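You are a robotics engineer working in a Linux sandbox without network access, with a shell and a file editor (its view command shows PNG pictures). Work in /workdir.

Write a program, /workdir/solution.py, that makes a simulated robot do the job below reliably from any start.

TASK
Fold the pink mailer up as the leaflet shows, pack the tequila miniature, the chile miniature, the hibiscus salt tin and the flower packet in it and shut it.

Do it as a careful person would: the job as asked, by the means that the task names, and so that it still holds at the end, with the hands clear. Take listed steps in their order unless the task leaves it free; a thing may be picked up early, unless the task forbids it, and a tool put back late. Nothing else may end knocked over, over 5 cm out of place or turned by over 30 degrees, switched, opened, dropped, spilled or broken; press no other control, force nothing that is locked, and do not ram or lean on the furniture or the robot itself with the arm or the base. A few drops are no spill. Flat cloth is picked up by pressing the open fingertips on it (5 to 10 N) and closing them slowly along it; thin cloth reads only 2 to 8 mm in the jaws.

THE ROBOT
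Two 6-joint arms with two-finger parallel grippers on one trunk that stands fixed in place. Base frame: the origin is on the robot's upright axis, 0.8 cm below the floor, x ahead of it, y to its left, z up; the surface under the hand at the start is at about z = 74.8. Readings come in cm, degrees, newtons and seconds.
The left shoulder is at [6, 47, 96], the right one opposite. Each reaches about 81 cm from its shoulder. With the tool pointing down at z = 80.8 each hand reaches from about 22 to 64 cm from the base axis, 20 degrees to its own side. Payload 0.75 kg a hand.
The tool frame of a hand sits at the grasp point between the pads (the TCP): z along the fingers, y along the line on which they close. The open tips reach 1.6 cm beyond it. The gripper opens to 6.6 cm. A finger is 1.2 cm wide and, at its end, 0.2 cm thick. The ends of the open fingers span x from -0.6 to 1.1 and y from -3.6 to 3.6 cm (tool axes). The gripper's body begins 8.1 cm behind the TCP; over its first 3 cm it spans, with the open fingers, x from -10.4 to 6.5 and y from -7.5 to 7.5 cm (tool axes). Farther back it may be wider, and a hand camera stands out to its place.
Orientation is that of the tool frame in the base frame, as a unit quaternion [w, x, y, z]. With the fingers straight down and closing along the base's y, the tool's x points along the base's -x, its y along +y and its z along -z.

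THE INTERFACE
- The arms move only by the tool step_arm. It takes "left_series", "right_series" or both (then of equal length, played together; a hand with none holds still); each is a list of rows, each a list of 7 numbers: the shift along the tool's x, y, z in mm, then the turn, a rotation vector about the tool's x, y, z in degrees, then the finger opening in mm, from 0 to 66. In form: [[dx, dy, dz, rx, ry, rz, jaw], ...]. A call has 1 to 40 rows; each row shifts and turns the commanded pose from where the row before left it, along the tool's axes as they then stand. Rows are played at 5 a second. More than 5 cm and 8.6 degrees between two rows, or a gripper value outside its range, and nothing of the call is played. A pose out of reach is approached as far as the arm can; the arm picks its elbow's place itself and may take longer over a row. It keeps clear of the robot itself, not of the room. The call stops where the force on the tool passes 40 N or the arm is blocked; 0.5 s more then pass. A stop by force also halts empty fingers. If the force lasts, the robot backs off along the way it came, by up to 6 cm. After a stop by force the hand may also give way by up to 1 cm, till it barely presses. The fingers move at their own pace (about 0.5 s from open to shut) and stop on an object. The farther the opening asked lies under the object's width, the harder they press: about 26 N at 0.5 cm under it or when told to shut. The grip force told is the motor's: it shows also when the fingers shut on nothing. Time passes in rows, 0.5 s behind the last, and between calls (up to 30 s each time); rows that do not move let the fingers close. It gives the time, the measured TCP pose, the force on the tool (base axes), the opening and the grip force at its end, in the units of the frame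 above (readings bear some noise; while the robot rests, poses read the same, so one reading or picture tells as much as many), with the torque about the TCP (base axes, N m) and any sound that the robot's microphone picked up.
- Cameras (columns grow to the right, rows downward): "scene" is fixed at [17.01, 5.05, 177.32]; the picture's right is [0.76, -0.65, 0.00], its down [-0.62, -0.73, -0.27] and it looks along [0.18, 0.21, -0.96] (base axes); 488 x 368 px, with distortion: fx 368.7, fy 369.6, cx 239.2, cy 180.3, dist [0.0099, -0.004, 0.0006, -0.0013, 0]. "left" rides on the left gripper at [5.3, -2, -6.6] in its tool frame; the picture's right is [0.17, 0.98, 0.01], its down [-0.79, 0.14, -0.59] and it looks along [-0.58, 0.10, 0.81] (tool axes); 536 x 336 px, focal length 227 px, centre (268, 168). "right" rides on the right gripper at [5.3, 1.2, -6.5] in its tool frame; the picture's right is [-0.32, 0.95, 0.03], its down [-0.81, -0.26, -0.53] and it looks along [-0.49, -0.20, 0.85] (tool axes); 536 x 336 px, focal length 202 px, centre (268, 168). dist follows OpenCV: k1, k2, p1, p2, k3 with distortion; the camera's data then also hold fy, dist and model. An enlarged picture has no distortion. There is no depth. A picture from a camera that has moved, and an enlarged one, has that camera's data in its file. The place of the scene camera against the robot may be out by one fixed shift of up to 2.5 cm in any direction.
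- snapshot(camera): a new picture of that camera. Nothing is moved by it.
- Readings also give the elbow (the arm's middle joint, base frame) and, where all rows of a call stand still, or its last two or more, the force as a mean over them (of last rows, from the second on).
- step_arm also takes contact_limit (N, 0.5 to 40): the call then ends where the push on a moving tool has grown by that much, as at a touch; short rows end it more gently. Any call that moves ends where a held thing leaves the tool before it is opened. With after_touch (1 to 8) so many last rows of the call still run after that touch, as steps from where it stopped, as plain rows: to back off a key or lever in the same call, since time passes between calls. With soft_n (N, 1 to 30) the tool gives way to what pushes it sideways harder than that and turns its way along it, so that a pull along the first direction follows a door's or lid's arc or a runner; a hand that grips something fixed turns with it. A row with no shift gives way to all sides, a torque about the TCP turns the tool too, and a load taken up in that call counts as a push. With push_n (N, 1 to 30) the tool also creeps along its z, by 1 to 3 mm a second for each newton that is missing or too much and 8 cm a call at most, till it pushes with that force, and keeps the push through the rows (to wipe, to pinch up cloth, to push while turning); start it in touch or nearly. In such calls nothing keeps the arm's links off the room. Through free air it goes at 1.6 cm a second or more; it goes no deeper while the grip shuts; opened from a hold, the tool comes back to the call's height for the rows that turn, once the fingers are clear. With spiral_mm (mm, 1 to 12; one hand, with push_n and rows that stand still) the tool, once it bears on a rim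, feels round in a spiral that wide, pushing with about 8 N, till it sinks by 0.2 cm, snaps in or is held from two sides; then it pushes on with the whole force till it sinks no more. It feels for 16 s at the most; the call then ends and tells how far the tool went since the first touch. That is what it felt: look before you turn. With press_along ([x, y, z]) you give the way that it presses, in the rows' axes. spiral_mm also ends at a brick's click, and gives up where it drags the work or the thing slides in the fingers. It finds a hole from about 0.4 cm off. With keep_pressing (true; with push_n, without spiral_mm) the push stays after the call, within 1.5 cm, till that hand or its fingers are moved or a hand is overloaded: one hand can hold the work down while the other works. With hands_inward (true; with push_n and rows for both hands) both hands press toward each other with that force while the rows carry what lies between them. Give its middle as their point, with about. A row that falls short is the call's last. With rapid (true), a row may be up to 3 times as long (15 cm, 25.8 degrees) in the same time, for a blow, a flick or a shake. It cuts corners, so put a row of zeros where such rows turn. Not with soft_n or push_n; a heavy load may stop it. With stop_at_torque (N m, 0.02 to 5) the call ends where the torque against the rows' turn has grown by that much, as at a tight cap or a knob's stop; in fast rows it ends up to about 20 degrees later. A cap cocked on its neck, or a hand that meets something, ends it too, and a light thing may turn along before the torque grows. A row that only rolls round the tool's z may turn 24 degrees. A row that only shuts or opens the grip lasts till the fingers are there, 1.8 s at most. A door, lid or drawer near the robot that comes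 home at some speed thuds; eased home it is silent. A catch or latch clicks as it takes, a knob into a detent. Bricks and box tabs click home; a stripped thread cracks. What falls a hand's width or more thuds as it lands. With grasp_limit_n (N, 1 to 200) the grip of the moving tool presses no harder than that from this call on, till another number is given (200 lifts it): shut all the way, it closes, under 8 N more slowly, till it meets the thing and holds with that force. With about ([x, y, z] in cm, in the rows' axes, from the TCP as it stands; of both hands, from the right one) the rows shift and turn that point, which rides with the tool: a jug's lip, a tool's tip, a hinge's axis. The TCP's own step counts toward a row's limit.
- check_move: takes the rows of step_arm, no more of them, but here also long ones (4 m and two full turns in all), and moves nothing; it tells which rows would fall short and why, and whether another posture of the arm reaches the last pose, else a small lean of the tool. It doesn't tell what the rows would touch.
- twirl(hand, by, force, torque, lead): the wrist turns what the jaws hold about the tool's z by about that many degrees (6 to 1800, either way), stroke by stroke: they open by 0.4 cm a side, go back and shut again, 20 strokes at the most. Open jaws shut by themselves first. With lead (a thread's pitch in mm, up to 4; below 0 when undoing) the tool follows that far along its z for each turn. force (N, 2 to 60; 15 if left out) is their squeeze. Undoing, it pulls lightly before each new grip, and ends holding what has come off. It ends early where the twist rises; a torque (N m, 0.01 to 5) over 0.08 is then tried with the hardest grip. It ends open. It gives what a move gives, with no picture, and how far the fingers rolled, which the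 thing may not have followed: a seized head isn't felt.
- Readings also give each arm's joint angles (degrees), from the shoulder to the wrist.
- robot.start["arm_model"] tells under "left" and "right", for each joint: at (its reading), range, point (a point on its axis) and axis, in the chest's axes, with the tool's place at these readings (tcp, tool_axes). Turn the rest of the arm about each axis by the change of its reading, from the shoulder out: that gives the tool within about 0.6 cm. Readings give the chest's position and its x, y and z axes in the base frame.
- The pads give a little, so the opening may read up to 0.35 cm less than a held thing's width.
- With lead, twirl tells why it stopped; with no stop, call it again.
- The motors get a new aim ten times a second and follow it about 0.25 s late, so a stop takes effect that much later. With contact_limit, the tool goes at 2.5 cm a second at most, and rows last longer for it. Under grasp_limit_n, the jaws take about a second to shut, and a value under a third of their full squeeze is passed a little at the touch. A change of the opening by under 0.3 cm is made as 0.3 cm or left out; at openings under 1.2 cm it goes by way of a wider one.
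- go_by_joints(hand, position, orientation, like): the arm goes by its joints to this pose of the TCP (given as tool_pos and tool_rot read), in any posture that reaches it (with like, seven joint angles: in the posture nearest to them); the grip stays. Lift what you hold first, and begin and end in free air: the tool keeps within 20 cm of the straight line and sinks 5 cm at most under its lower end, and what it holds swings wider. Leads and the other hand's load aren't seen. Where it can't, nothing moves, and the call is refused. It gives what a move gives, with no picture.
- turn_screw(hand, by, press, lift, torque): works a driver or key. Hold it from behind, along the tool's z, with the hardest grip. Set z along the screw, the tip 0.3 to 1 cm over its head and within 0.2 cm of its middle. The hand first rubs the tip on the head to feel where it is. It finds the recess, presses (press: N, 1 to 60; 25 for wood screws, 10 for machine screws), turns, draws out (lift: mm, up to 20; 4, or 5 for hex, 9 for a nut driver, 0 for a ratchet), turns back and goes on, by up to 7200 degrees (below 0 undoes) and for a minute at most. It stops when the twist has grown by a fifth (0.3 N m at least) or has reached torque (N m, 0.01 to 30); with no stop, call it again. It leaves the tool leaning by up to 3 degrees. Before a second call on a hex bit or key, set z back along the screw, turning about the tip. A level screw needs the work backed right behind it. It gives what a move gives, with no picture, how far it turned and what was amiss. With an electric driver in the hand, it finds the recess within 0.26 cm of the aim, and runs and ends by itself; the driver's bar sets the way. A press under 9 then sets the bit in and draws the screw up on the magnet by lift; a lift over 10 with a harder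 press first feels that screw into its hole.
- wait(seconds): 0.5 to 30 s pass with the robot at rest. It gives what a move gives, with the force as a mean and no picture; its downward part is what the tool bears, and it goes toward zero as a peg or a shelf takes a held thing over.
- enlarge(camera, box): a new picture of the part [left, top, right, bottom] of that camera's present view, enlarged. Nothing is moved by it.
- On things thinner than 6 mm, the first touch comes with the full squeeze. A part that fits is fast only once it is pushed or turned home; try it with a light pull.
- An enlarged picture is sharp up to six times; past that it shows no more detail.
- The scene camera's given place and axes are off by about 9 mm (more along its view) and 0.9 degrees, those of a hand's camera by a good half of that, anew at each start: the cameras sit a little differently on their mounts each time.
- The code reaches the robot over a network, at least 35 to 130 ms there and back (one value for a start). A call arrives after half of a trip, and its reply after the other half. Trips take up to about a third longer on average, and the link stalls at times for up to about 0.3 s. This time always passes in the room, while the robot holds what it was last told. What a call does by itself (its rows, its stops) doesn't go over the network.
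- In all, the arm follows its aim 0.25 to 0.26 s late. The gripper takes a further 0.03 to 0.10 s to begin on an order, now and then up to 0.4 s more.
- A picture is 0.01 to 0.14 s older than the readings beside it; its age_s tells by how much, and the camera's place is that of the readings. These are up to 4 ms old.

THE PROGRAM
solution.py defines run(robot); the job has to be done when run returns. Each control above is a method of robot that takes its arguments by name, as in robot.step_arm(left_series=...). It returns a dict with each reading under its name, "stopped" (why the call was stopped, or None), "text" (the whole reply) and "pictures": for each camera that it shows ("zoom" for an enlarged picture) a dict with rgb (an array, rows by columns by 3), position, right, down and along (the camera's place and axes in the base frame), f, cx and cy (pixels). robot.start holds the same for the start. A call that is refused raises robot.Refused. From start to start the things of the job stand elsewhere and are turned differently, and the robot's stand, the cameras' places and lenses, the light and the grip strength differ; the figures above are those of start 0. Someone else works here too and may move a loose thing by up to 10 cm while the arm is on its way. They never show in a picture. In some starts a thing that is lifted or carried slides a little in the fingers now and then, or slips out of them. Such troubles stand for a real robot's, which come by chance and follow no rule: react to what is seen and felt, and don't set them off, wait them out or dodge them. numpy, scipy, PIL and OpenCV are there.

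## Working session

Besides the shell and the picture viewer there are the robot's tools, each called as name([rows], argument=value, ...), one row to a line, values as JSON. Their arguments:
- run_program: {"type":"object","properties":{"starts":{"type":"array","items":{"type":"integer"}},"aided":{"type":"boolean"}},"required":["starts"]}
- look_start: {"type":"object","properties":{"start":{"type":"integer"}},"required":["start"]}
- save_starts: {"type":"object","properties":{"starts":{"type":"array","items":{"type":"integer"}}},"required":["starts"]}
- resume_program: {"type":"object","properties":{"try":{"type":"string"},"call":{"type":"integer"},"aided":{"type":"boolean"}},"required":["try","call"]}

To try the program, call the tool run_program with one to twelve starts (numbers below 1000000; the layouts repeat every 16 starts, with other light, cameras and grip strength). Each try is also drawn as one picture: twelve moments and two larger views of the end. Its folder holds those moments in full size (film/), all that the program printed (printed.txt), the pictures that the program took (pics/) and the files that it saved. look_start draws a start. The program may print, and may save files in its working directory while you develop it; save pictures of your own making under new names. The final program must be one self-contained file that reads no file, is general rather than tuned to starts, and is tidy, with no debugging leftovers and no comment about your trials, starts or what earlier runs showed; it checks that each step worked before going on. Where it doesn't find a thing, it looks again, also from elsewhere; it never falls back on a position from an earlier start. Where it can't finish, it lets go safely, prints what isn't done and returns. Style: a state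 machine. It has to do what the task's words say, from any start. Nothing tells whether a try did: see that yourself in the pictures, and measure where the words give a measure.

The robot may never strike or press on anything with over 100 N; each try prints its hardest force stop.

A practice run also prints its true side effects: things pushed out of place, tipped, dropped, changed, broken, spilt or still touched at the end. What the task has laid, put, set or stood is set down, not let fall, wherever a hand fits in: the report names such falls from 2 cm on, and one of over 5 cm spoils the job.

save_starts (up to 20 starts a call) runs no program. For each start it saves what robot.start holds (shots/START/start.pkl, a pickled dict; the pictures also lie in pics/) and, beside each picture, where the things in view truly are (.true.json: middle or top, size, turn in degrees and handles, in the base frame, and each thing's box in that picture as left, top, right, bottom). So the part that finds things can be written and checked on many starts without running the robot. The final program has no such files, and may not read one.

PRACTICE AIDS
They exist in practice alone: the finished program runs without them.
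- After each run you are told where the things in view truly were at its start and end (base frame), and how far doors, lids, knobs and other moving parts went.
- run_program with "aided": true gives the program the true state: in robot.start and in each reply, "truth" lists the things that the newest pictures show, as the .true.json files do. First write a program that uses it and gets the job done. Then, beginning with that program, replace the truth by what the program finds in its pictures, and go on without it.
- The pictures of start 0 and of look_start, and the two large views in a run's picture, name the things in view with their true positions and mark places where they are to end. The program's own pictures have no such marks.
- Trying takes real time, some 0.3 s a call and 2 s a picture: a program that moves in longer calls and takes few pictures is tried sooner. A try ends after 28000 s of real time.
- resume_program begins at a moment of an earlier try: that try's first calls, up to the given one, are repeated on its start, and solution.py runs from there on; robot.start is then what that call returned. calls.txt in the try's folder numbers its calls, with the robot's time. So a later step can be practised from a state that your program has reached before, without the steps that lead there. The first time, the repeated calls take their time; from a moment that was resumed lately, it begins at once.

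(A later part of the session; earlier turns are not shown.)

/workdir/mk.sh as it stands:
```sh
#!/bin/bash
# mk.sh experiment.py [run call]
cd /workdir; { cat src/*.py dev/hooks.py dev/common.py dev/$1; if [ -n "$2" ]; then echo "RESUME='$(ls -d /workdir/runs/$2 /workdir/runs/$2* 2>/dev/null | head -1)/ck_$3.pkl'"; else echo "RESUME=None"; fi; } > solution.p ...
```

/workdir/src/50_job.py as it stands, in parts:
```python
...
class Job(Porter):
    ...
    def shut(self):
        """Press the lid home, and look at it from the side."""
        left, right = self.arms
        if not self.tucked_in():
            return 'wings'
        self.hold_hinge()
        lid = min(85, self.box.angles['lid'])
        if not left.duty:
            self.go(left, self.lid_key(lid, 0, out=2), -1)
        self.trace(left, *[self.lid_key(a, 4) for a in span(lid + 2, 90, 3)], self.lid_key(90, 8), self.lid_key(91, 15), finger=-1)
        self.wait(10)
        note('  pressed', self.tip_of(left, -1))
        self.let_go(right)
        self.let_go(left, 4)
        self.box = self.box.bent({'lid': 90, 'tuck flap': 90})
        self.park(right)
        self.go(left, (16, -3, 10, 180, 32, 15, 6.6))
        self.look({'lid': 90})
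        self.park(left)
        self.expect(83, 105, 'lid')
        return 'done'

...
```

```bash
cd /workdir && mkdir -p old/v9 && cp src/*.py old/v9/ && sed -i "s/self.expect(83, 105, 'lid')/self.expect(83, 130, 'lid')/" src/50_job.py && cat > final.sh <<'E'
#!/bin/bash
# builds the tidy file
cd /workdir; cat src/*.py | grep -vE '^\s*(note|keep)\(' > solution.py; python3 -m py_compile solution.py && (python3 -m pyflakes solution.py 2>&1 | head); grep -nE 'note\(|keep\(' solution.py; wc -l solution.py
E
chmod +x final.sh && ./final.sh && cat src/25_mailer.py src/30_blank.py src/31_view.py
```

```text
python3.13: No module named pyflakes
2213 solution.py


# ---------------------------------------------------------------- the mailer
# Mailer frame: origin on the middle of the floor's upper face, x to the right wall, y to the lid, z up.

CARD = 0.3


class Panel:
    """A flat part of the blank, creased to its parent at `crease` cm along `way` from the floor's middle."""

    def __init__(self, parent, way, crease, corners):
        self.parent, self.way = parent, way
        self.pivot, self.axis = crease * way - CARD / 2 * Z, np.cross(way, Z)
        self.corners = np.array(corners, float)
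        if cv2.contourArea(self.corners.astype(np.float32), oriented=True) < 0:
            self.corners = self.corners[::-1]
        hull = cv2.convexHull(self.corners.astype(np.float32))[:, 0].astype(float)
        sides = np.roll(hull, -1, 0) - hull
        self.normals = sides[:, ::-1] * [1, -1] / norm(sides, axis=1)[:, None]
        self.limits = (self.normals * hull).sum(1)
        self.solid = np.array([(*corner, z) for z in (0, -CARD) for corner in hull])

    def fold(self, angle):
        R = rot(self.axis * angle)
        return pose(self.pivot - R @ self.pivot, R)

    def beside(self, points):
        """How far outside the panel's outline points lie; below 0 inside it."""
        return (points[..., :2] @ self.normals.T - self.limits).max(-1)


def cut_blank():
    def across(half):
        return half + [(-x, y) for x, y in half[::-1] if x]

    def along(half):
        return half + [(x, -y) for x, y in half[::-1]]

    panels = {
        'floor': Panel(None, X, 0, across([(9.87, -5.9), (9.87, 5.9)])),
        'front wall': Panel('floor', -Y, 5.9, across([(0, -10.97), (0.55, -11.12), (0.97, -11.55), (1.12, -12.08), (9.6, -12.08), (9.6, -5.9)])),
        'back wall': Panel('floor', Y, 5.9, across([(9.6, 5.9), (9.6, 12.1)])),
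        'lid': Panel('back wall', Y, 11.98, across([(8.8, 11.98), (8.8, 23.55)])),
        'tuck flap': Panel('lid', Y, 23.46, across([(8.33, 23.46), (8.33, 27), (8.15, 27.9), (7.6, 28.6), (7.1, 28.95), (6.2, 29.2)]))}
    ear = np.array([(9.5, 6.3), (14.72, 6.3), (15.1, 6.7), (15.1, 10.3), (12.58, 11.72), (9.5, 11.9)])
    wing = [(8.7, 12.43), (9.65, 12.58), (10.3, 12.87), (11.38, 13.63), (12.3, 14.62), (13.22, 15.92), (14.02, 17.27), (14.02, 21.15), (8.7, 23.1)]
    inner = along([(22.7, 1.95), (23, 2.2), (23, 4.08), (22.7, 4.32), (22.7, 5.37), (16.62, 5.66)])
    for hand, side in zip(HANDS, (-1, 1)):
        for name, parent, crease, corners in (
                ('front ear', 'front wall', 9.5, ear * [1, -1]), ('back ear', 'back wall', 9.5, ear), ('lid wing', 'lid', 8.7, wing),
                ('outer wall', 'floor', 9.87, along([(16.05, 6.1), (9.87, 6.1)])),
                ('wall top', hand + ' outer wall', 15.93, along([(16.7, 5.67), (15.93, 5.67)])),
                ('inner wall', hand + ' wall top', 16.62, inner)):
            panels[hand + ' ' + name] = Panel(parent, side * X, crease, np.array(corners) * [side, 1])
    return panels


PANELS = cut_blank()
OPEN_BOX = {name: 90 for name in PANELS if 'wall' in name or 'ear' in name}
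INSIDE = lattice(np.arange(-8.5, 9, 0.5), np.arange(-5, 5.5, 0.5), 2).reshape(-1, 3)


class Mailer:
    """Where the mailer lies and how far each crease is bent."""

    def __init__(self, place, angles=None):
        self.place = place
        self.angles = {**dict.fromkeys(PANELS, 0.0), **(angles or {})}
        self.frames = {None: place}
        for name, panel in PANELS.items():
            self.frames[name] = self.frames[panel.parent] @ panel.fold(self.angles[name])
        del self.frames[None]
        self.inverses = inv(np.array(list(self.frames.values())))

    @property
    def state(self):
        """x, y, turn and the angle of each crease."""
        return np.r_[self.place[:2, 3], heading(self.place[:3, 0]), list(self.angles.values())[1:]]

    def posed(self, state):
        return Mailer(flat_pose(*state[:2], self.place[2, 3], state[2]), dict(zip(PANELS, (0, *state[3:]))))

    def moved(self, place):
        return Mailer(place, self.angles)

    def bent(self, angles):
        return Mailer(self.place, {**self.angles, **angles})

    def point(self, name, x, y, z=0):
        """Where a point of the flat blank has come to with its panel, in the mailer's frame."""
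        return apply(inv(self.place) @ self.frames[name], (x, y, z))

    def corners(self):
        return np.vstack([apply(self.frames[name], panel.solid) for name, panel in PANELS.items()])

    def holds(self, place):
        return (abs((inv(self.place) @ place)[:2, 3]) < (9, 5.7)).all()

    def local(self, points):
        """The points in each panel's own flat frame."""
        return points @ self.inverses[:, :3, :3].transpose(0, 2, 1) + self.inverses[:, None, :3, 3]

    def distances(self, points):
        """From each panel to each point."""
        local = self.local(points)
        beside = np.array([panel.beside(p) for panel, p in zip(PANELS.values(), local)])
        return np.hypot(np.maximum(beside, 0), np.maximum(abs(local[..., 2] + CARD / 2) - CARD / 2, 0))


# ---------------------------------------------------------------- the flat blank

HALF_OUTLINE = [
    (0, -10.97), (0.55, -11.12), (0.97, -11.55), (1.12, -12.08), (9.6, -12.08), (9.6, -11.9), (12.58, -11.72),
    (15.1, -10.3), (15.1, -6.7), (14.72, -6.3), (14.72, -6.1), (16.15, -6.1), (16.15, -5.68), (22.7, -5.37),
    (22.7, -4.32), (23, -4.08), (23, -2.2), (22.7, -1.95), (22.7, 1.95), (23, 2.2), (23, 4.08), (22.7, 4.32),
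    (22.7, 5.37), (16.15, 5.68), (16.15, 6.1), (14.72, 6.1), (14.72, 6.3), (15.1, 6.7), (15.1, 10.3),
    (12.58, 11.72), (9.6, 11.9), (9.6, 12.18), (8.85, 12.18), (8.85, 12.45), (9.65, 12.58), (10.3, 12.87),
    (11.38, 13.63), (12.3, 14.62), (13.22, 15.92), (14.02, 17.27), (14.02, 21.15), (8.85, 23.05), (8.85, 23.7),
    (8.33, 23.7), (8.33, 27), (8.15, 27.9), (7.6, 28.6), (7.1, 28.95), (6.2, 29.2)]
OUTLINE = np.array(HALF_OUTLINE + [(-x, y) for x, y in HALF_OUTLINE[:0:-1]])
SLOTS = [vec(x, y) + [(-0.23, -1.25), (-0.23, 1.25), (0.23, 1.25), (0.23, -1.25)]
         for x in (-9.27, 9.27) for y in (-3.13, 3.13)]


def rim(loops, step=0.5):
    """Points along closed polygons, with their outward normals."""
    points, normals = [], []
    for loop in loops:
        for a, b in zip(loop, np.roll(loop, -1, 0)):
            length = norm(b - a)
            if length > 0.55:
                n = max(1, int(length / step))
                points += [(*(a + (b - a) * t), 0) for t in (np.arange(n) + 0.5) / n]
                normals += [((b - a)[1] / length, (a - b)[0] / length, 0)] * n
    return np.array(points), np.array(normals)


RIM, RIM_NORMALS = rim([OUTLINE] + SLOTS)


def camera_pose(picture):
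    return pose(picture['position'], orthonormal(np.column_stack([picture[k] for k in ('right', 'down', 'along')])))


def pixels(picture, points):
    """Array coordinates (column, row) of points given in the camera's frame."""
    depth = np.maximum(points[..., 2], 1e-2)
    x, y = points[..., 0] / depth, points[..., 1] / depth
    if 'dist' in picture:
        k1, k2, p1, p2, k3 = picture['dist']
        x, y = np.clip(x, -3, 3), np.clip(y, -3, 3)
        r = np.minimum(x * x + y * y, 2)
        x, y = x * k + 2 * p1 * x * y + p2 * (r + 2 * x * x), y * k + p1 * (r + 2 * y * y) + 2 * p2 * x * y
    return np.stack([picture['cx'] - 0.5 + picture['f'] * x, picture['cy'] - 0.5 + picture.get('fy', picture['f']) * y], -1)


def sample(image, at):
    at = np.clip(at, -1e4, 1e4).astype(np.float32)
    return cv2.remap(image, at[..., 0], at[..., 1], cv2.INTER_LINEAR)


def smooth(picture, sigma=0.7):
    return cv2.GaussianBlur(picture['rgb'].astype(np.float32), (0, 0), sigma)


def search_blank(picture, camera, level, near=None):
    """Rough pose of the flat blank: its outline matched against the picture laid flat on the table."""
    image = smooth(picture, 1.2)
    redness = (image[..., 0] - image[..., 1]) / (image[..., 0] + image[..., 1] + 10)
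    evidence = ((redness > 0.11) & (image[..., 0] > 75)).astype(np.float32) - ((redness < 0.02) & (image[..., 1] > 35))
    centre, reach, yaws = vec(40, 15), 60, np.arange(0, 360, 4)
    if near is not None:
        centre, reach, yaws = near[:2, 3], 32 + 14, heading(near[:3, 0]) + np.arange(-24, 25, 3)
    ticks = np.arange(-reach, reach + 1.0)
    grid = np.stack([*np.meshgrid(ticks + centre[0], ticks + centre[1]), np.full((len(ticks),) * 2, level)], -1)
    local = apply(inv(camera), grid)
    plan = sample(evidence, pixels(picture, local)) * (local[..., 2] > 3)
    best = (-np.inf, None)
    for yaw in yaws:
        shape = np.zeros((65, 65), np.float32)
        cv2.fillPoly(shape, [np.round((OUTLINE @ rot(Z * yaw)[:2, :2].T + 32) * 16).astype(np.int32)], 1, shift=4)
        shape = 2 * shape - cv2.dilate(shape, np.ones((9, 9)))
        _, score, _, at = cv2.minMaxLoc(cv2.matchTemplate(plan, shape, cv2.TM_CCORR))
        if score > best[0]:
            best = (score, flat_pose(*(centre + at + 32 - reach), level, yaw))
    return best[1]


def fit_blank(picture, T, reaches=(20, 12, 7, 4, 3)):
    """Refine T, the flat blank's pose in the camera's frame, on its rim.

    Gives the pose, how many rim points agree with it, and the information matrix of the pose."""
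    image = smooth(picture)
    red, green = image[..., 0] - image[..., 1], image[..., 1].copy()
    size = vec(*red.shape[::-1])
    for reach in reaches:
        at = pixels(picture, apply(T, RIM))
        along = pixels(picture, apply(T, RIM + 0.05 * np.cross(Z, RIM_NORMALS))) - at
        out = pixels(picture, apply(T, RIM + 0.05 * RIM_NORMALS)) - at
        normal = along[:, ::-1] * [1, -1] / (norm(along, axis=1)[:, None] + 1e-9)
        normal *= np.sign((normal * out).sum(1))[:, None]
        ticks = np.arange(-reach - 3, reach + 3.1, 0.5)
        probes = at[:, None] + ticks[None, :, None] * normal[:, None]
        r, g = sample(red, probes), sample(green, probes)
        ticks, drop = ticks[6:-6], np.maximum(r[:, 4:-8] - r[:, 8:-4], 0)
        inside = ((probes[:, 6:-6] > 4) & (probes[:, 6:-6] < size - 5)).all(-1)
        strength = drop * (r[:, 12:] < 8) * (r[:, :-12] > 20) * (g[:, 12:] > 30) * inside
        peak = np.argmax(strength * np.exp(-0.5 * (ticks / reach) ** 2), 1)
        seen = (strength[np.arange(len(peak)), peak] > 10) & (apply(T, RIM)[:, 2] > 3)
        if seen.sum() < 25:
            return T, 0, np.zeros((6, 6))
        window = np.clip(peak[:, None] + np.arange(-3, 4), 0, len(ticks) - 1)
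        weight = np.take_along_axis(drop, window, 1) ** 2 + 1e-9
        found = (at + normal * ((weight * ticks[window]).sum(1) / weight.sum(1))[:, None])[seen]

        def misses(x):
            return np.r_[((pixels(picture, apply(T @ twist(x), RIM[seen])) - found) * normal[seen]).sum(1), 0.03 * x]

        fit = least_squares(misses, np.zeros(6), loss='cauchy', f_scale=max(0.5, reach / 6), max_nfev=15)
        T = T @ twist(fit.x)
    return T, int((abs(fit.fun[:-6]) < 0.5).sum()), fit.jac.T @ fit.jac


def viewpoints(arm, picture, blank, count, clear):
    """Varied postures from which the hand's camera sees much of the blank's rim."""
    rng, options = np.random.default_rng(1), []
    rows, columns = picture['rgb'].shape[:2]
    for _ in range(1500):
        p = vec(rng.uniform(28, 44), rng.uniform(0, 32) if arm.side < 0 else rng.uniform(-14, 14), blank[2, 3] + rng.uniform(7, 20))
        R = rot(Z * heading(p - arm.shoulder)) @ rot(X * rng.uniform(-35, 35)) @ rot(Y * rng.uniform(-40, 15)) @ DOWN @ rot(Z * rng.uniform(-160, 160))
        at = pixels(picture, apply(inv(pose(p, R) @ arm.mount) @ blank, RIM))
        if ((at > 10) & (at < [columns - 10, rows / 2])).all(1).sum() > 95:
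            q = arm.solve(pose(p, R))
            if q is not None and q[4] > 20 and q[2] > 25 and abs(q[3]) < 65 and abs(q[5]) < 165 and clear(q):
                options.append(q)
                if len(options) == 80:
                    break
    if len(options) < count:
        raise Trouble('the %s hand cannot look at the mailer' % arm.hand)
    options = np.array(options)
    scaled = options / options.std(0)
    chosen = [int(np.argmin(options[:, 5]))]
    while len(chosen) < count:
        chosen.append(int(np.argmax(norm(scaled[:, None] - scaled[chosen], axis=2).min(1))))
    return sorted(options[chosen], key=lambda q: q[5])


def weight_of(information):
    floor = np.diag(vec(0.04, 0.04, 0.04, 0.05, 0.05, 0.05) ** 2)
    return np.linalg.cholesky(inv(inv(information + 1e-6 * np.eye(6)) + floor)).T


def calibrate_arms(arms, views):
    """Joint offsets, camera mounts and the blank's pose from views (arm, q, picture, pose seen, information)."""
    weights = [weight_of(view[-1]) for view in views]
    blank = np.median([arm.camera(picture, q) @ seen for arm, q, picture, seen, _ in views], 0)
    blank = flat_pose(*blank[:3, 3], heading(blank[:3, 0]))
    spread = np.r_[np.tile([1.5, 0.6, 0.6, 3.5, 1.5, 3.5, 0.4, 0.4, 0.6, 0.3, 0.3, 0.3], 2), 5, 5, 2, 10]

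    def misses(x):
        for arm, part in zip(arms, (x[:12], x[12:24])):
            arm.offset, arm.mount_error = part[:6].copy(), part[6:].copy()
        B = blank @ flat_pose(*x[24:])
        return np.concatenate([W @ untwist(inv(arm.camera(picture, q) @ seen) @ B)
                               for (arm, q, picture, seen, _), W in zip(views, weights)] + [x / spread])

    before = [arm.offset for arm in arms]
    start = np.concatenate([np.r_[arm.offset, arm.mount_error] for arm in arms] + [np.zeros(4)])
    fit = least_squares(misses, start, loss='soft_l1', f_scale=2, x_scale=spread, max_nfev=25)
    worst = abs(misses(fit.x)[:-28]).reshape(-1, 6).max(1)
    for arm, offset in zip(arms, before):
        arm.goal = arm.goal + arm.offset - offset
    return blank @ flat_pose(*fit.x[24:]), worst


# ---------------------------------------------------------------- pictures

def tones(rgb):
    """Brightness, redness and blueness, as logarithms."""
    return np.log(rgb + 5) @ np.array([[0.13, 1, 0], [0.14, -1, -1], [0.13, 0, 1]], np.float32)


def table_tone(pictures_and_poses):
    """A camera's tone of the table round the flat blank."""
    ring = []
    for picture, T in pictures_and_poses:
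        inner, outer = (sample(smooth(picture), pixels(picture, apply(T, RIM + by * RIM_NORMALS))[None])[0] for by in (-0.7, 1.2))
        ring += list(tones(outer)[((tones(inner) - tones(outer))[:, 1] > 0.42) & (outer.min(1) > 20)])
    return np.median(ring, 0)


class Eye:
    """A camera at its true pose, with balls that fill the robot as it then stands."""

    def __init__(self, picture, camera, centres, radii):
        self.picture, self.origin, self.inverse = picture, camera[:3, 3], inv(camera)
        self.size = vec(*picture['rgb'].shape[1::-1])
        apart = norm(centres - self.origin, axis=1) > radii + 1.3
        self.centres, self.radii = centres[apart] - self.origin, radii[apart]

    def pixels(self, points):
        return pixels(self.picture, apply(self.inverse, points))

    def shows(self, points):
        """Which of the points lie in the picture and not behind the robot."""
        at = self.pixels(points)
        shown = ((at > 3) & (at < self.size - 4)).all(-1) & (apply(self.inverse, points)[..., 2] > 1.5)
        rays = points[shown] - self.origin
        depth = norm(rays, axis=1)
        along = ((rays / depth[:, None]) @ self.centres.T).astype(np.float32)
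        grazing = np.sqrt((self.centres ** 2).sum(1) - (1.1 * self.radii + 0.1) ** 2)
        crossings = np.sort((np.array(Room.TRUNK)[:, None] - self.origin) / (rays + 1e-9), 0)
        enter, leave = crossings[0].max(1), crossings[1].min(1)
        shown[shown] = ~((along > grazing) & (along < depth[:, None] + self.radii)).any(1) & ~((enter < leave) & (leave > 0) & (enter < 1))
        return shown

    def worth(self, points):
        """How well level things at these points are seen, from 0 to 1."""
        rays = points - self.origin
        return self.shows(points) * (rays[..., 2] / norm(rays, axis=-1)) ** 4

    def shadow(self, box, shrink=1, names=PANELS):
        """The pixels that the mailer covers."""
        mask = np.zeros(np.ceil(self.size[::-1] / shrink).astype(int), np.uint8)
        for name in names:
            corners = apply(self.inverse @ box.frames[name], PANELS[name].solid)
            ahead = corners[:, 2] > 1
            if not ahead.all():
                a, b = corners[ahead][:, None], corners[~ahead][None]
                corners = np.vstack([corners[ahead], (a + (b - a) * ((a[..., 2:] - 1) / (a - b)[..., 2:])).reshape(-1, 3)])
            if len(corners):
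                at = (pixels(self.picture, corners) + 0.5) / shrink - 0.5
                cv2.fillConvexPoly(mask, cv2.convexHull(np.round(at * 8).astype(np.int32)), 1, shift=3)
        return mask


class View(Eye):
    """What an eye saw, in tones against the table's."""

    def __init__(self, picture, camera, centres, radii, table):
        super().__init__(picture, camera, centres, radii)
        self.image = smooth(picture)
        self.tones = tones(self.image) - table
        self.neutral = math.exp(table[1] + 0.25)

    def focus(self, box):
        """Mark the pixels in which the robot does not hide the mailer, and those of them that are surely pink or surely table."""
        self.distance = norm(self.origin - box.place[:3, 3]) + 5
        u, v = (np.arange(1.5, size, 4) - self.picture[centre] for size, centre in zip(self.size, ('cx', 'cy')))
        rays = lattice(u, v, self.picture['f']).transpose(1, 0, 2)
        shown = self.shows(apply(inv(self.inverse), rays * self.distance / norm(rays, axis=2)[..., None]))
        self.clear = cv2.resize(shown.astype(np.uint8), self.size.astype(int))
        bright, red, _ = cv2.split(self.tones.astype(np.float32))
        self.signs = self.clear * (ramp(red, 0.42, 0.5) * ramp(bright, -0.4, -0.25) - ramp(red, 0.15, 0.08))

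    def cover(self, box):
        """How much pink the mailer covers, less how much table, in square centimetres."""
        return (self.shadow(box) * self.signs).sum() * (self.distance / self.picture['f']) ** 2
```

```bash
cd /workdir && cat src/32_room.py src/34_items.py src/36_track.py; cat outs.sh
```

```text
# ---------------------------------------------------------------- the room

class Room:
    """What stands about the table: blocks, each with a turn and a low and a high corner."""

    TRUNK = ((-20, -58, 77), (17.5, 58, 83.5))
    # The back bar on the right, with its steps and bottles: (from x, how far from the table's end, top).
    BAR = ((-99, 0, 83), (49, 0, 98), (64, 0, 140), (52, 9, 135), (32, 17, 112))

    def __init__(self, turn=0, near=25, right=-21, left=58, leaflet=(0, (57, -99, 0), (199, 99, 105))):
        self.turn, self.near, self.right, self.left = turn, near, right, left
        blocks = [(0, *self.TRUNK), (turn, (-99, left, 0), (199, 199, 199)), leaflet]
        blocks += [(turn, (x, -199, 0), (199, right - back, top)) for x, back, top in self.BAR]
        self.axes = np.array([rot(Z * block[0]) for block in blocks])
        self.low, self.high = (np.array([block[i] for block in blocks], float)[:, None] for i in (1, 2))

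    def distances(self, points):
        local = points @ self.axes
        beyond = np.maximum(self.low - local, local - self.high)
        return (norm(np.maximum(beyond, 0), axis=2) + np.minimum(beyond.max(2), 0)).min(0)

    def inland(self, points):
        """How far behind the table's near edge the points lie."""
        return points @ rot(Z * self.turn)[:, 0] - self.near


def map_room(views, box):
    """The table's edges and the leaflet, from where the views show bare table."""
    grid = lattice(np.arange(6, 80, 0.5), np.arange(-36, 72, 0.5), box.place[2, 3] - CARD)
    bare = box.distances(grid.reshape(-1, 3)).min(0).reshape(grid.shape[:2]) < 1
    blank = bare.copy()
    for view in views:
        seen = sample(cv2.blur(view.tones, (3, 3)), view.pixels(grid))
        bare |= view.shows(grid) & (seen[..., 1] < 0.1) & (seen[..., 0] > -0.45)
    bare = cv2.morphologyEx(bare.astype(np.uint8), cv2.MORPH_OPEN, np.ones((4, 4)))
    labels = cv2.connectedComponents(bare, connectivity=4)[1]
    bare = labels == np.median(labels[blank])
    top = grid[bare & ~blank & (grid[..., 0] < 58)]

    def edges(turn):
        x, y, _ = (top @ rot(Z * turn)).T
        return np.percentile(x, 0.5) - 0.4, np.percentile(y, 0.5) - 0.5, np.percentile(y, 99.5) + 0.5

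    turn = min(np.arange(-10, 10.1, 0.5), key=lambda turn: vec(*edges(turn)) @ [-1, -1, 1])
    near, right, left = edges(turn)
    y = (grid @ rot(Z * turn))[..., 1]
    filled = ~bare & (grid[..., 0] > 50) & (y > right + 4) & (y < left - 4)
    filled = cv2.morphologyEx(filled.astype(np.uint8), cv2.MORPH_OPEN, np.ones((3, 25)))
    foot = np.array([grid[column.argmax(), j] for j, column in enumerate(filled.T) if column.any()])
    if len(foot) < 20:
        return Room(turn, near, right, left, (0, (75, -99, 0), (199, 99, 105)))

    def on_line(lean):
        x = foot @ rot(Z * lean)[:, 0]
        return abs(x - np.percentile(x, 15)) < 0.7

    lean = max(np.arange(-20, 20.1, 0.5), key=lambda lean: on_line(lean).sum())
    x, y, _ = (foot[on_line(lean)] @ rot(Z * lean)).T
    return Room(turn, near, right, left, (lean, (np.median(x) - 0.3, y.min() - 1, 0), (199, y.max() + 1, 105)))


# ---------------------------------------------------------------- the things to pack

class Plan:
    """Views laid together on the level of the things' tops, within reach of a frame."""

    def __init__(self, views, frame, reach, step, box):
        self.frame, self.step = frame, step
        self.grid = apply(frame, lattice(*[step * np.arange(-n, n + 1) for n in np.ceil((vec(*reach) + 5.7) / step)], Item.HEIGHT - 0.2))
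        sums = np.zeros((*self.grid.shape[:2], 5), np.float32)
        for view in views:
            at, weight = view.pixels(self.grid), view.worth(self.grid)
            seen = sample(view.tones, at)
            weight *= 1 - sample(cv2.dilate(view.shadow(box), np.ones((5, 5))), at)
            seen[..., 0] -= cv2.GaussianBlur(weight * seen[..., 0], (0, 0), 5 / step) / (cv2.GaussianBlur(weight, (0, 0), 5 / step) + 1e-6)
            seen[..., 0] = np.clip(seen[..., 0], -0.06 - np.maximum(seen[..., 1] - 0.25, 0), np.clip(2 * seen[..., 1] - 0.15, 0.04, 0.3))
            seen[..., 1] = np.minimum(seen[..., 1], 0.85)
            sums += weight[..., None] * np.dstack([seen, (seen ** 2).sum(2), np.ones(weight.shape)])
        sums /= sums[..., 4:] + 0.01
        self.image, self.energy, self.weight = sums[..., :3].copy(), sums[..., 3].copy(), sums[..., 4].copy()


class Item:
    """A thing to pack. Its frame lies under its middle, with x along its length.

    Its look is a list of patches (from x, to x, half width or None if round, tones)."""

    HEIGHT = 1.85

    def __init__(self, name, length, width, squeeze, look):
        self.name, self.length, self.width, self.squeeze, self.look = name, length, width, squeeze, look
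        self.round = length == width
        self.outline = lattice(*np.outer((length, width), (-0.5, -0.25, 0, 0.25, 0.5)), 0).reshape(-1, 3) * (0.85 if self.round else 1)
        self.place, self.loose, self.stack = None, False, None

    def distances(self, points, place=None):
        local = abs(apply(inv(self.place if place is None else place), points))
        if self.round:
            local[:, 0], local[:, 1] = norm(local[:, :2], axis=1), 0
        return norm(np.maximum(local - [self.length / 2, self.width / 2, self.HEIGHT], 0), axis=1)

    def grasps(self, lean, cant):
        """Tip poses in its frame; the hand leans away from its camera and is canted to one jaw."""
        return [pose((0, 0, 0.5 + abs(cant) / 40), pointing(turn, 90 - lean, 180) @ rot(X * cant)) for turn in range(0, 360, 30 if self.round else 180)]

    def drawing(self, yaw, step):
        """Its tones from above, and the area that is compared."""
        count = 2 * math.ceil((self.length / 2 + 1.5) / step) + 1
        ticks = (np.arange(3 * count) - (3 * count - 1) / 2) * step / 3
        x, y, _ = (lattice(ticks, ticks, 0) @ rot(Z * yaw)).transpose(2, 0, 1)
        image = np.zeros((*x.shape, 4), np.float32)
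        for low, high, half, tone in self.look:
            along = abs(x - (low + high) / 2)
            out = np.hypot(along, y) - (high - low) / 2 if half is None else np.maximum(along - (high - low) / 2, abs(y) - half)
            image[out < 0, :3], image[out < 1.2, 3] = tone, 1
        image = cv2.resize(image, (count, count), interpolation=cv2.INTER_AREA)
        return image[..., :3].copy(), image[..., 3].copy()

    def matches(self, plan, yaws, allowed=None, count=1):
        """Its likeliest poses on a plan, each with its likeness (1 at best)."""
        maps = []
        for yaw in [0] if self.round else yaws:
            drawing, area = self.drawing(yaw, plan.step)
            own = (drawing ** 2).sum(2)
            both, theirs, shown = (cv2.matchTemplate(a, b, cv2.TM_CCORR) for a, b in ((plan.image, drawing), (plan.energy, area), (plan.weight, own)))
            maps.append((2 * both / (theirs + np.maximum(shown, 0.75 * own.sum()))).ravel())
        half = len(area) // 2
        points = plan.grid[half:-half, half:-half].reshape(-1, 3) - (self.HEIGHT - 0.2) * plan.frame[:3, 2]
        likeness, found = np.max(maps, 0) * (1 if allowed is None else allowed(points)), []
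        for _ in range(count):
            i = likeness.argmax()
            yaw = 0 if self.round else yaws[np.argmax(maps, 0)[i]]
            found.append((likeness[i], pose(points[i], plan.frame[:3, :3] @ rot(Z * yaw))))
            likeness[norm(points - points[i], axis=1) < 4.2] = -1
        return found

    def refine(self, views, rough, box):
        return self.matches(Plan(views, rough, (0.8, 0.8), 0.1, box), np.arange(-10, 11, 2))[0]


YAWS = np.arange(0, 360, 15)


def find_items(items, views, frame, reach, box, allowed=None):
    """A likeness and a pose for each item, no two of them on the same spot."""
    plan = Plan(views, frame, reach, 0.4, box)
    found = sorted(((*match, i) for i, item in enumerate(items) for match in item.matches(plan, YAWS, allowed, len(items))), key=lambda f: -f[0])
    table, poses = np.full((len(items), len(found)), -9.0), {}
    for likeness, place, i in found[::-1]:
        spot = next(k for k, other in enumerate(found) if close(place, other[1], 3.8))
        table[i, spot], poses[i, spot] = likeness, place
    return [items[i].refine(views, poses.get((i, spot), frame), box) for i, spot in zip(*linear_sum_assignment(table, maximize=True))]


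def things():
    cap = (2.9, 4.25, 0.75, (-0.08, 0.42, -0.8))
    return [Item('tequila miniature', 8.3, 4.0, 12, [(-4.1, 2.2, 2, (-0.06, 0, 0.03)), (-3.25, 1.45, 1.6, (0.01, -0.44, 0.1)), cap]),
            Item('chile miniature', 8.3, 4.0, 12, [(-4.1, 2.2, 2, (-0.23, 0.48, -0.05)), (-3.25, 1.45, 1.6, (-0.03, 0.48, -0.15)), cap]),
            Item('hibiscus salt tin', 4.85, 4.85, 8, [(-2.4, 2.4, None, (0.14, 0.35, 0.05))]),
            Item('flower packet', 6.4, 4.4, 5, [(-3.2, 3.2, 2.2, (0, 0.8, 0.34)), (-0.6, 1.8, None, (0.25, 0.45, 0.1))])]


# ---------------------------------------------------------------- following the mailer through its folds

NAMES = list(PANELS)
PARENTS = np.array([NAMES.index(panel.parent or 'floor') for panel in PANELS.values()])
CARRIED_BY = np.linalg.matrix_power(np.eye(len(NAMES)) + np.eye(len(NAMES))[PARENTS], 3) > 0
VIEW_ERROR = (0.1, 0.1, 0.1, 0.3, 0.3, 0.3)    # of a calibrated camera's place and turn


def panel_borders():
    """Points on the cut edges and creases of the flat blank: place, outward normal, panel, and whether it is a crease."""
    borders = []
    for i, panel in enumerate(PANELS.values()):
        for point, normal in zip(*rim([panel.corners], 0.6)):
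            crease = i > 0 and abs((point - panel.pivot) @ panel.way) < 0.01
            if crease or min(other.beside(point + 0.05 * normal) for other in PANELS.values() if other is not panel) > 0:
                borders.append((point - CARD / 2 * Z, normal, i, crease))
    return [np.array(column) for column in zip(*borders)]


BORDER, BORDER_NORMALS, BORDER_PANELS, CREASED = panel_borders()


def first_hits(box, origin, points):
    """The panel that each ray through a point meets first, or -1, and how far beyond the point that is."""
    start, local = box.local(origin[None]), box.local(points)
    level = np.where(start[..., 2] > 0, 0, -CARD)
    reach = (level - start[..., 2]) / (local[..., 2] - start[..., 2] + 1e-9)
    hits = start + (local - start) * reach[..., None]
    reach[(reach < 0) | (np.array([panel.beside(p) for panel, p in zip(PANELS.values(), hits)]) > 0)] = np.inf
    return np.where(np.isinf(reach.min(0)), -1, reach.argmin(0)), (reach.min(0) - 1) * norm(points - origin, axis=1)


def visible_edges(view, box):
    """The border points that the view should show, their panels, the way across each in the picture, and what changes there.

    That is 0 where the pink ends, and 1 or -1 where it gets darker or lighter."""
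    frames = np.array(list(box.frames.values()))
    upper = np.sign(box.local(view.origin[None])[:, 0, 2] + CARD / 2)
    facing = frames[:, :3, 2] * upper[:, None]
    own, parent, F = BORDER_PANELS, PARENTS[BORDER_PANELS], frames[BORDER_PANELS]
    points, outward = (np.einsum('nij,nj->ni', F[:, :3, :3], v) for v in (BORDER, BORDER_NORMALS))
    rays = points + F[:, :3, 3] - view.origin
    pixel = norm(rays, axis=1)[:, None] / view.picture['f']
    across = np.cross(np.cross(F[:, :3, 2], outward), rays)
    across *= (np.sign((across * outward).sum(1)) / norm(across, axis=1))[:, None]
    mitre = (facing[own] + facing[parent]) / np.maximum(1 + (facing[own] * facing[parent]).sum(1), 0.5)[:, None]
    skin = np.where(CREASED[:, None], np.where((upper[own] == upper[parent])[:, None], mitre, across), facing[own])
    points = view.origin + rays + CARD / 2 * skin
    before, ahead = first_hits(box, view.origin, points - 2 * pixel * across)
    behind, beyond = first_hits(box, view.origin, points + 2 * pixel * across)
    cut = ~CREASED & (-CARD * (facing[own] * across).sum(1) > 1.5 * pixel[:, 0])
    ends = (behind < 0) | (cut & (beyond > 0.2))
    shading = np.where(ends, 0, np.round(np.clip(facing[own, 2], 0, 1) - np.clip(facing[behind, 2], 0, 1)))
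    kept = (before == own) & (beyond > -0.6) & (ends | (shading != 0)) & (apply(view.inverse, points)[:, 2] > 1.5)
    kept &= sample(view.clear, view.pixels(points)[None])[0] > 0
    return points[kept], own[kept], across[kept], shading[kept]


def edge_slopes(view, box, points, panels, across):
    """Where edge points show, their normals there, and how far they move along these with the mailer's pose, its folds and the view's errors."""
    at = view.pixels(points)
    lens = np.stack([view.pixels(points + 0.01 * axis) - at for axis in (X, Y, Z)], 2) / 0.01
    along = np.einsum('nij,nj->ni', lens, np.cross(across, points - view.origin))
    normal = along[:, ::-1] * [1, -1] / norm(along, axis=1)[:, None]
    slope = np.einsum('ni,nij->nj', normal, lens)
    sign = np.sign((slope * across).sum(1))[:, None]

    def turning(axis, pivot):
        return np.radians(np.cross(axis, points - pivot) * slope).sum(1)

    middle = box.place[:3, 3]
    folds = [turning(box.frames[name][:3, :3] @ panel.axis, apply(box.frames[name], panel.pivot)) for name, panel in PANELS.items()]
    centre = view.origin if norm(view.origin - middle) < 60 else middle
    return at, sign * normal, sign * np.c_[slope[:, :2], turning(Z, middle), (np.transpose(folds) * CARRIED_BY[panels])[:, 1:]], \
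        sign * np.c_[slope, np.transpose([turning(axis, centre) for axis in (X, Y, Z)])]


def edge_offsets(view, at, normal, shading, spread):
    """How far along their normals the edges are seen from where they are expected, and how sure that is."""
    ticks = np.arange(-15, 16) * np.maximum(spread / 4, 0.5)[:, None]
    probes = at[:, None] + ticks[..., None] * normal[:, None]
    rgb, tone = sample(view.image, probes), sample(view.tones, probes)
    red, inner, outer = rgb[..., 0] - rgb[..., 1], tone[:, :-7, 1], np.minimum(tone[:, 7:, 1], tone[:, 5:-2, 1])
    ending = (-np.diff(red)[:, 3:-3] / (abs(red[:, :-7] - red[:, 7:]) + 5)
              * ramp(inner, 0.15, 0.45) * ramp(inner - outer, 0.06, 0.18) * ramp(outer, 0.6, 0.45) * ramp(tone[:, :-7, 0], -0.8, -0.5))
    dimming = -np.diff(tone[..., 0])[:, 3:-3] * 6 * ramp(np.minimum(inner, outer), 0.3, 0.42) * (shading * (spread < 8))[:, None]
    ticks = (ticks[:, 3:-4] + ticks[:, 4:-3]) / 2
    clear = sample(view.clear, probes[:, 4:-3])
    mass = np.maximum(np.where(shading[:, None] == 0, ending, dimming) - 0.02, 0) * clear * np.exp(-0.5 * (ticks / spread[:, None]) ** 2)
    total = mass.sum(1) + 1e-9
    return (mass * ticks).sum(1) / total, total ** 2 / (total ** 2 + 0.25 ** 2)


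def fit_mailer(views, guess, doubt, expected, leeway):
    """Fit the mailer to the edges in the views, from a guess that may be off by doubt; its state should be within leeway of expected.

    Gives the merit of the fit, the share of its edges that were found, and the mailer."""
    spread, doubt = (np.r_[sizes, np.tile(VIEW_ERROR, len(views))] for sizes in (leeway, doubt))
    state, errors, doubt = guess.state, np.zeros((len(views), 6)), np.diag(doubt ** 2)
    for _ in range(9):
        box, found = guess.posed(state), [[0]]
        strain = np.r_[wrap(expected - state), -errors.ravel()] / spread
        stiffness = 1 / (1 + strain ** 2 / 9)
        information, pull = np.diag(stiffness / spread ** 2), stiffness * strain / spread
        for i, view in enumerate(views):
            points, panels, across, shading = visible_edges(view, box)
            if len(points):
                at, normal, by_state, by_error = edge_slopes(view, box, points, panels, across)
                J = np.c_[by_state, np.kron(np.eye(len(views))[i], by_error)]
                noise = np.hypot(1, 0.05 * norm(by_error[:, :3], axis=1))
                unsure = np.sqrt(((J @ doubt) * J).sum(1) + noise ** 2)
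                miss, trust = edge_offsets(view, at + normal * (by_error @ errors[i])[:, None], normal, shading, 1.5 * unsure)
                weight = trust / (2 * noise ** 2 + unsure ** 2)
                information += J.T * weight @ J
                pull += J.T @ (weight * miss)
                found.append(trust / (1 + (miss / noise / 1.5) ** 2))
        step = np.linalg.solve(information + 0.1 * inv(doubt), pull)
        state, errors = state + step[:len(state)], errors + step[len(state):].reshape(-1, 6)
        doubt = 0.35 * doubt + 0.65 * inv(information + inv(doubt))
    found = np.concatenate(found)
    merit = (found - 0.35).sum() + 0.4 * sum(view.cover(box) for view in views) - np.minimum(9 * np.log1p(strain ** 2 / 9), 10).sum()
    return merit, found.mean(), guess.posed(state)


def calibrate_camera(picture, figure, tone, box):
    """The correction of a fixed camera's given pose, from its picture of the mailer."""
    def view_from(x):
        view = View(picture, given @ twist(x), *figure, tone)
        view.focus(box)
        return view

    def misses(x):
        seen = pixels(picture, apply(inv(given @ twist(x)), points))
        return np.r_[(((seen - at) * normal).sum(1) - miss) * trust / reach, x / [1.5, 1.5, 1.7, 0.6, 0.6, 0.6]]

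    given, x = camera_pose(picture), np.zeros(6)
    view = view_from(x)
    shape = view.shadow(box).astype(np.float32)
    cover = cv2.matchTemplate(np.pad(view.signs, 80).astype(np.float32), 2 * shape - cv2.dilate(shape, np.ones((15, 15))), cv2.TM_CCORR)
    right, down = np.degrees((vec(*cv2.minMaxLoc(cover)[3]) - 80) / picture['f'])
    x[3:5] = down, -right
    for reach in (6, 5, 4, 3, 2, 2, 1.5, 1.5):
        view = view_from(x)
        points, panels, across, shading = visible_edges(view, box)
        if len(points):
            at, normal, _, _ = edge_slopes(view, box, points, panels, across)
            miss, trust = edge_offsets(view, at, normal, shading, np.full(len(at), reach))
            x = least_squares(misses, x, loss='soft_l1').x
    return given @ twist(x) @ inv(given)


def search_mailer(views, box):
    """The mailer moved to where its faces best cover what is pink."""
    flat = lattice(np.arange(-22, 23, 2.2), np.arange(-11, 29, 2.2), 0).reshape(-1, 3)
    points = np.vstack([apply(inv(box.place) @ box.frames[name], flat[panel.beside(flat) < 0]) for name, panel in PANELS.items()])
    shifts = lattice(*[np.arange(-15, 16.0)] * 2, 0).reshape(-1, 1, 3)

    def best(turn):
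        place = box.place @ flat_pose(0, 0, 0, turn)
        cover = sum(sample(view.signs, view.pixels(apply(place, points) + shifts)).sum(1) for view in views)
        return cover.max(), turn, shifted(place, shifts[cover.argmax(), 0])

    return box.moved(max(map(best, range(-60, 61, 5)))[2])


def track_mailer(views, box, leeway):
    """The best of several fits: from where the mailer should be, from where it seems to be, and from all angles of its loose creases."""
    def best(fits, guesses, most):
        return max(fits + [fit_mailer(views, guess, np.minimum(leeway, most), box.state, leeway) for guess in guesses], key=lambda fit: fit[0])

    for view in views:
        view.focus(box)
    near = np.r_[0.2, 0.2, 0.6, np.full(len(NAMES) - 1, 4)]
    fit = best([best([], [box], near)], [box], 99)
    if fit[1] < 0.5:
        fit = best([fit], [search_mailer(views, box)], 99)
    for name, play in sorted(zip(NAMES[1:], leeway[3:]), key=lambda crease: -crease[1]):
        if play > (1 if fit[1] < 0.4 else 5):
            fit = best([fit], [fit[2].bent({name: angle}) for angle in range(0, 150, 12)], near)
    return fit
#!/bin/bash
# outs.sh [n lines] [grep pattern] : the last batch
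cd /workdir; b=${B:-$(ls runs | tail -1 | cut -c1-3)}; for d in $(ls -dv runs/${b}_*); do echo "#### $d"; grep -E -- "${2:-.}" $d/out.txt | grep -v '^  File\|^Traceback\|^    \|^<run' | tail -n ${1:-200} | cut -c1-200; done; date +%H:%M
```

```bash
cd /workdir && grep -n "self.expect(83" src/50_job.py && ./mk.sh x30.py && tail -3 solution.py && wc -l solution.py
```

```text
573:        self.expect(83, 130, 'lid')
    j.work(globals().get('FIRST') or name)
FIRST=None
RESUME=None
2361 solution.py
```

run_program(starts=[200,201,202,203,204,205,206,207,208,209,210,211], aided=true)

```text
start 200: the program ran to its end; ended at 605 s after 357 calls; force stops 0; side effects: kit box back is still touched; kit box left dust is still touched; picture: runs/084_start200/film.png
truly, at the start (base frame, cm): pink mailer middle [36.3, 20.8, 74.6], turned -95.0 degrees; tequila miniature middle [40.8, 56.2, 75.4], turned -6.0 degrees; pink mailer inside top [36.7, 20.8, 74.7], turned -95.0 degrees; chile miniature middle [40.5, -20.8, 75.4], turned 90.0 degrees; hibiscus salt tin middle [39.1, 45.4, 75.3], turned 4.0 degrees; flower packet middle [24.5, -10.6, 75.3], turned 65.0 degrees; pink mailer right inner wall middle [34.6, 1.3, 74.6], turned to 0.0 degrees (shut 90.0, open 0.0); pink mailer right wall top middle [34.8, 4.6, 74.6], turned to 0.0 degrees (shut 90.0, open 0.0); pink mailer right front ear middle [26.4, 9.5, 74.6], turned to -0.0 degrees (shut 90.0, open 0.0); pink mailer right outer wall middle [35.1, 8.0, 74.6], turned to -0.0 degrees (shut 90.0, open 0.0); pink mailer right back ear middle [44.0, 8.0, 74.6], turned to 0.0 degrees (shut 90.0, open 0.0); pink mailer front wall middle [27.4, 21.6, 74.6], turned to 0.0 degrees (shut 90.0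, open 0.0); pink mailer left inner wall middle [38.0, 40.4, 74.6], turned to 0.0 degrees (shut 90.0, open 0.0); pink mailer left wall top middle [37.7, 37.1, 74.6], turned to 0.0 degrees (shut 90.0, open 0.0); pink mailer left outer wall middle [37.4, 33.7, 74.6], turned to -0.0 degrees (shut 90.0, open 0.0); pink mailer left front ear middle [28.5, 33.7, 74.6], turned to -0.0 degrees (shut 90.0, open 0.0)
truly, at the end (base frame, cm): pink mailer middle [35.1, 9.0, 74.6], turned -90.0 degrees; tequila miniature middle [40.8, 56.2, 75.4], turned -6.0 degrees; pink mailer inside top [35.5, 9.0, 74.7], turned -90.0 degrees; chile miniature middle [44.2, -19.8, 75.4], turned 90.0 degrees; hibiscus salt tin middle [33.7, 48.5, 75.3], turned 4.0 degrees; flower packet middle [54.5, -14.8, 75.3], turned 33.0 degrees; pink mailer right wall top middle [35.2, -0.5, 80.7], turned to 80.7 degrees (shut 90.0, open 0.0); pink mailer left back ear middle [41.2, 21.1, 77.5], turned to -6.3 degrees (shut 90.0, open 0.0); pink mailer right inner wall middle [35.2, -0.1, 77.8], turned to 98.5 degrees (shut 90.0, open 0.0); pink mailer right outer wall middle [35.2, -0.9, 77.6], turned to 89.6 degrees (shut 90.0, open 0.0); pink mailer right front ear middle [31.8, -0.5, 77.6], turned to 89.5 degrees (shut 90.0, open 0.0); pink mailer left lid wing middle [41.6, 20.0, 86.5], turned to -0.9 degrees (shut 90.0, open 0.0); pink mailer right back ear middle [38.4, -0.5, 77.4], turned to 89.5 degrees (shut 90.0, open 0.0); pink mailer right lid wing middle [41.7, -1.9, 86.5], turned to 0.0 degrees (shut 90.0, open 0.0); pink mailer back wall middle [41.0, 9.0, 77.6], turned to 91.1 degrees (shut 90.0, open 0.0); pink mailer left outer wall middle [35.0, 21.9, 74.6], turned to 0.3 degrees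 (shut 90.0, open 0.0)
truly, parts that move: pink mailer right inner wall turns from 90 (shut) to 0 (open) degrees: 0 at the start, 0 to 104.5 on the way, 98.5 at the end; pink mailer right wall top turns from 90 (shut) to 0 (open) degrees: 0 at the start, 0 to 98.9 on the way, 80.7 at the end; pink mailer right front ear turns from 90 (shut) to 0 (open) degrees: -0 at the start, -21.7 to 152.4 on the way, 89.5 at the end; pink mailer right outer wall turns from 90 (shut) to 0 (open) degrees: -0 at the start, -0 to 90.4 on the way, 89.6 at the end; pink mailer right back ear turns from 90 (shut) to 0 (open) degrees: 0 at the start, -21.3 to 149.5 on the way, 89.5 at the end; pink mailer front wall turns from 90 (shut) to 0 (open) degrees: 0 at the start, 0 to 145.7 on the way, 86.8 at the end; pink mailer left inner wall turns from 90 (shut) to 0 (open) degrees: 0 at the start, 0 to 0 on the way, 0 at the end; pink mailer left wall top turns from 90 (shut) to 0 (open) degrees: 0 at the start, 0 to 0 on the way, 0 at the end
clear: the chile miniature is not where it was

start 201: the program ran to its end; ended at 590 s after 335 calls; force stops 0; side effects: kit box back is still touched; kit box left dust is still touched; picture: runs/084_start201/film.png
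truly, at the start (base frame, cm): pink mailer middle [31.8, 16.8, 74.4], turned -39.0 degrees; tequila miniature middle [22.1, 50.1, 75.2], turned 34.0 degrees; pink mailer inside top [32.1, 17.1, 74.5], turned -39.0 degrees; chile miniature middle [27.6, -9.7, 75.2], turned -47.0 degrees; hibiscus salt tin middle [40.2, 48.9, 75.1], turned 177.0 degrees; flower packet middle [42.7, -13.9, 75.2], turned -4.0 degrees; pink mailer front wall middle [26.2, 9.8, 74.4], turned to 0.0 degrees (shut 90.0, open 0.0); pink mailer right front ear middle [35.7, 2.3, 74.4], turned to -0.0 degrees (shut 90.0, open 0.0); pink mailer right outer wall middle [41.9, 8.7, 74.4], turned to -0.0 degrees (shut 90.0, open 0.0); pink mailer right wall top middle [44.5, 6.6, 74.4], turned to 0.0 degrees (shut 90.0, open 0.0); pink mailer left front ear middle [16.8, 17.5, 74.4], turned to -0.0 degrees (shut 90.0, open 0.0); pink mailer right inner wall middle [47.1, 4.5, 74.4], turned to 0.0 degrees (shut 90.0, open 0.0); pink mailer left lid wing middle [34.5, 37.5, 74.4], turned to 0.0 degrees (shut 90.0, open 0.0); pink mailer back wall middle [37.4, 23.7, 74.4], turned to -0.0 degrees (shut 90.0, open 0.0); pink mailer right back ear middle [46.8, 16.0, 74.4], turned to 0.0 degrees (shut 90.0, open 0.0); pink mailer left outer wall middle [21.8, 24.8, 74.4], turned to -0.0 degrees (shut 90.0, open 0.0)
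truly, at the end (base frame, cm): pink mailer middle [35.6, 9.7, 74.4], turned -88.0 degrees; tequila miniature middle [22.7, 50.3, 75.2], turned 94.0 degrees; pink mailer inside top [36.0, 9.7, 74.5], turned -88.0 degrees; chile miniature middle [54.5, -17.8, 75.2], turned 13.0 degrees; hibiscus salt tin middle [40.2, 48.9, 75.1], turned 177.0 degrees; flower packet middle [45.2, -17.9, 75.2], turned -66.0 degrees; pink mailer right wall top middle [36.0, 0.2, 80.5], turned to 79.7 degrees (shut 90.0, open 0.0); pink mailer left back ear middle [41.1, 22.0, 77.3], turned to -0.8 degrees (shut 90.0, open 0.0); pink mailer right inner wall middle [36.0, 0.6, 77.6], turned to 99.5 degrees (shut 90.0, open 0.0); pink mailer right outer wall middle [36.0, -0.1, 77.4], turned to 89.6 degrees (shut 90.0, open 0.0); pink mailer right front ear middle [32.6, 0.1, 77.4], turned to 89.5 degrees (shut 90.0, open 0.0); pink mailer left lid wing middle [41.6, 20.9, 86.3], turned to -0.9 degrees (shut 90.0, open 0.0); pink mailer right back ear middle [39.2, 0.3, 77.3], turned to 89.5 degrees (shut 90.0, open 0.0); pink mailer right lid wing middle [42.4, -1.0, 86.3], turned to -0.0 degrees (shut 90.0, open 0.0); pink mailer back wall middle [41.5, 9.9, 77.4], turned to 90.3 degrees (shut 90.0, open 0.0); pink mailer left outer wall middle [35.1, 22.6, 74.4], turned to 0.0 degrees (shut 90.0, open 0.0)
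truly, parts that move: pink mailer front wall turns from 90 (shut) to 0 (open) degrees: 0 at the start, 0 to 144 on the way, 87.8 at the end; pink mailer right front ear turns from 90 (shut) to 0 (open) degrees: -0 at the start, -17.4 to 151.5 on the way, 89.5 at the end; pink mailer right outer wall turns from 90 (shut) to 0 (open) degrees: -0 at the start, -0 to 90.4 on the way, 89.6 at the end; pink mailer right wall top turns from 90 (shut) to 0 (open) degrees: 0 at the start, -0.9 to 98.4 on the way, 79.7 at the end; pink mailer left front ear turns from 90 (shut) to 0 (open) degrees: -0 at the start, -17.4 to -0 on the way, -6.5 at the end; pink mailer right inner wall turns from 90 (shut) to 0 (open) degrees: 0 at the start, 0 to 110.1 on the way, 99.5 at the end; pink mailer left lid wing turns from 90 (shut) to 0 (open) degrees: 0 at the start, -1.3 to 2.5 on the way, -0.9 at the end; pink mailer back wall turns from 90 (shut) to 0 (open) degrees: -0 at the start, -0.1 to 143 on the way, 90.3 at the end

start 202: the program ran to its end; ended at 555 s after 299 calls; force stops 0; side effects: kit box back is still touched; kit box left dust is still touched; picture: runs/084_start202/film.png
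truly, at the start (base frame, cm): pink mailer middle [30.3, 8.0, 74.7], turned -76.0 degrees; tequila miniature middle [53.4, 36.9, 75.3], turned 51.0 degrees; pink mailer inside top [30.7, 8.1, 74.8], turned -76.0 degrees; chile miniature middle [51.8, -7.4, 75.3], turned -161.0 degrees; hibiscus salt tin middle [52.5, -20.4, 75.4], turned 7.0 degrees; flower packet middle [42.0, 55.5, 75.4], turned -126.0 degrees; pink mailer right outer wall middle [33.4, -4.5, 74.7], turned to -0.0 degrees (shut 90.0, open 0.0); pink mailer right front ear middle [24.6, -5.9, 74.7], turned to -0.0 degrees (shut 90.0, open 0.0); pink mailer right wall top middle [34.2, -7.8, 74.7], turned to 0.0 degrees (shut 90.0, open 0.0); pink mailer front wall middle [21.6, 5.9, 74.7], turned to 0.0 degrees (shut 90.0, open 0.0); pink mailer right inner wall middle [35.0, -11.0, 74.7], turned to 0.0 degrees (shut 90.0, open 0.0); pink mailer right back ear middle [41.8, -1.6, 74.7], turned to 0.0 degrees (shut 90.0, open 0.0); pink mailer back wall middle [39.0, 10.2, 74.7], turned to -0.0 degrees (shut 90.0, open 0.0); pink mailer left lid wing middle [45.0, 22.9, 74.7], turned to 0.0 degrees (shut 90.0, open 0.0); pink mailer left back ear middle [35.9, 21.9, 74.7], turned to 0.0 degrees (shut 90.0, open 0.0); pink mailer left front ear middle [18.8, 17.6, 74.7], turned to -0.0 degrees (shut 90.0, open 0.0)
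truly, at the end (base frame, cm): pink mailer middle [36.3, 9.2, 74.7], turned -91.0 degrees; tequila miniature middle [53.4, 36.9, 75.3], turned 51.0 degrees; pink mailer inside top [36.7, 9.2, 74.8], turned -91.0 degrees; chile miniature middle [56.5, -13.9, 75.3], turned -100.0 degrees; hibiscus salt tin middle [52.5, -20.4, 75.4], turned 7.0 degrees; pink mailer right wall top middle [36.2, -0.3, 80.8], turned to 81.0 degrees (shut 90.0, open 0.0); pink mailer left back ear middle [42.4, 21.2, 77.6], turned to -0.8 degrees (shut 90.0, open 0.0); pink mailer right inner wall middle [36.2, 0.0, 77.9], turned to 98.2 degrees (shut 90.0, open 0.0); pink mailer right outer wall middle [36.2, -0.7, 77.7], turned to 89.6 degrees (shut 90.0, open 0.0); pink mailer right front ear middle [32.8, -0.3, 77.7], turned to 89.5 degrees (shut 90.0, open 0.0); pink mailer left lid wing middle [42.5, 20.0, 86.6], turned to 0.7 degrees (shut 90.0, open 0.0); pink mailer right back ear middle [39.4, -0.4, 77.5], turned to 89.5 degrees (shut 90.0, open 0.0); pink mailer right lid wing middle [42.2, -1.9, 86.6], turned to -0.0 degrees (shut 90.0, open 0.0); pink mailer back wall middle [42.2, 9.1, 77.7], turned to 90.6 degrees (shut 90.0, open 0.0); pink mailer left outer wall middle [36.5, 22.1, 74.7], turned to 0.0 degrees (shut 90.0, open 0.0); pink mailer lid middle [42.3, 9.1, 86.5], turned to -2.7 degrees (shut 90.0, open 0.0)
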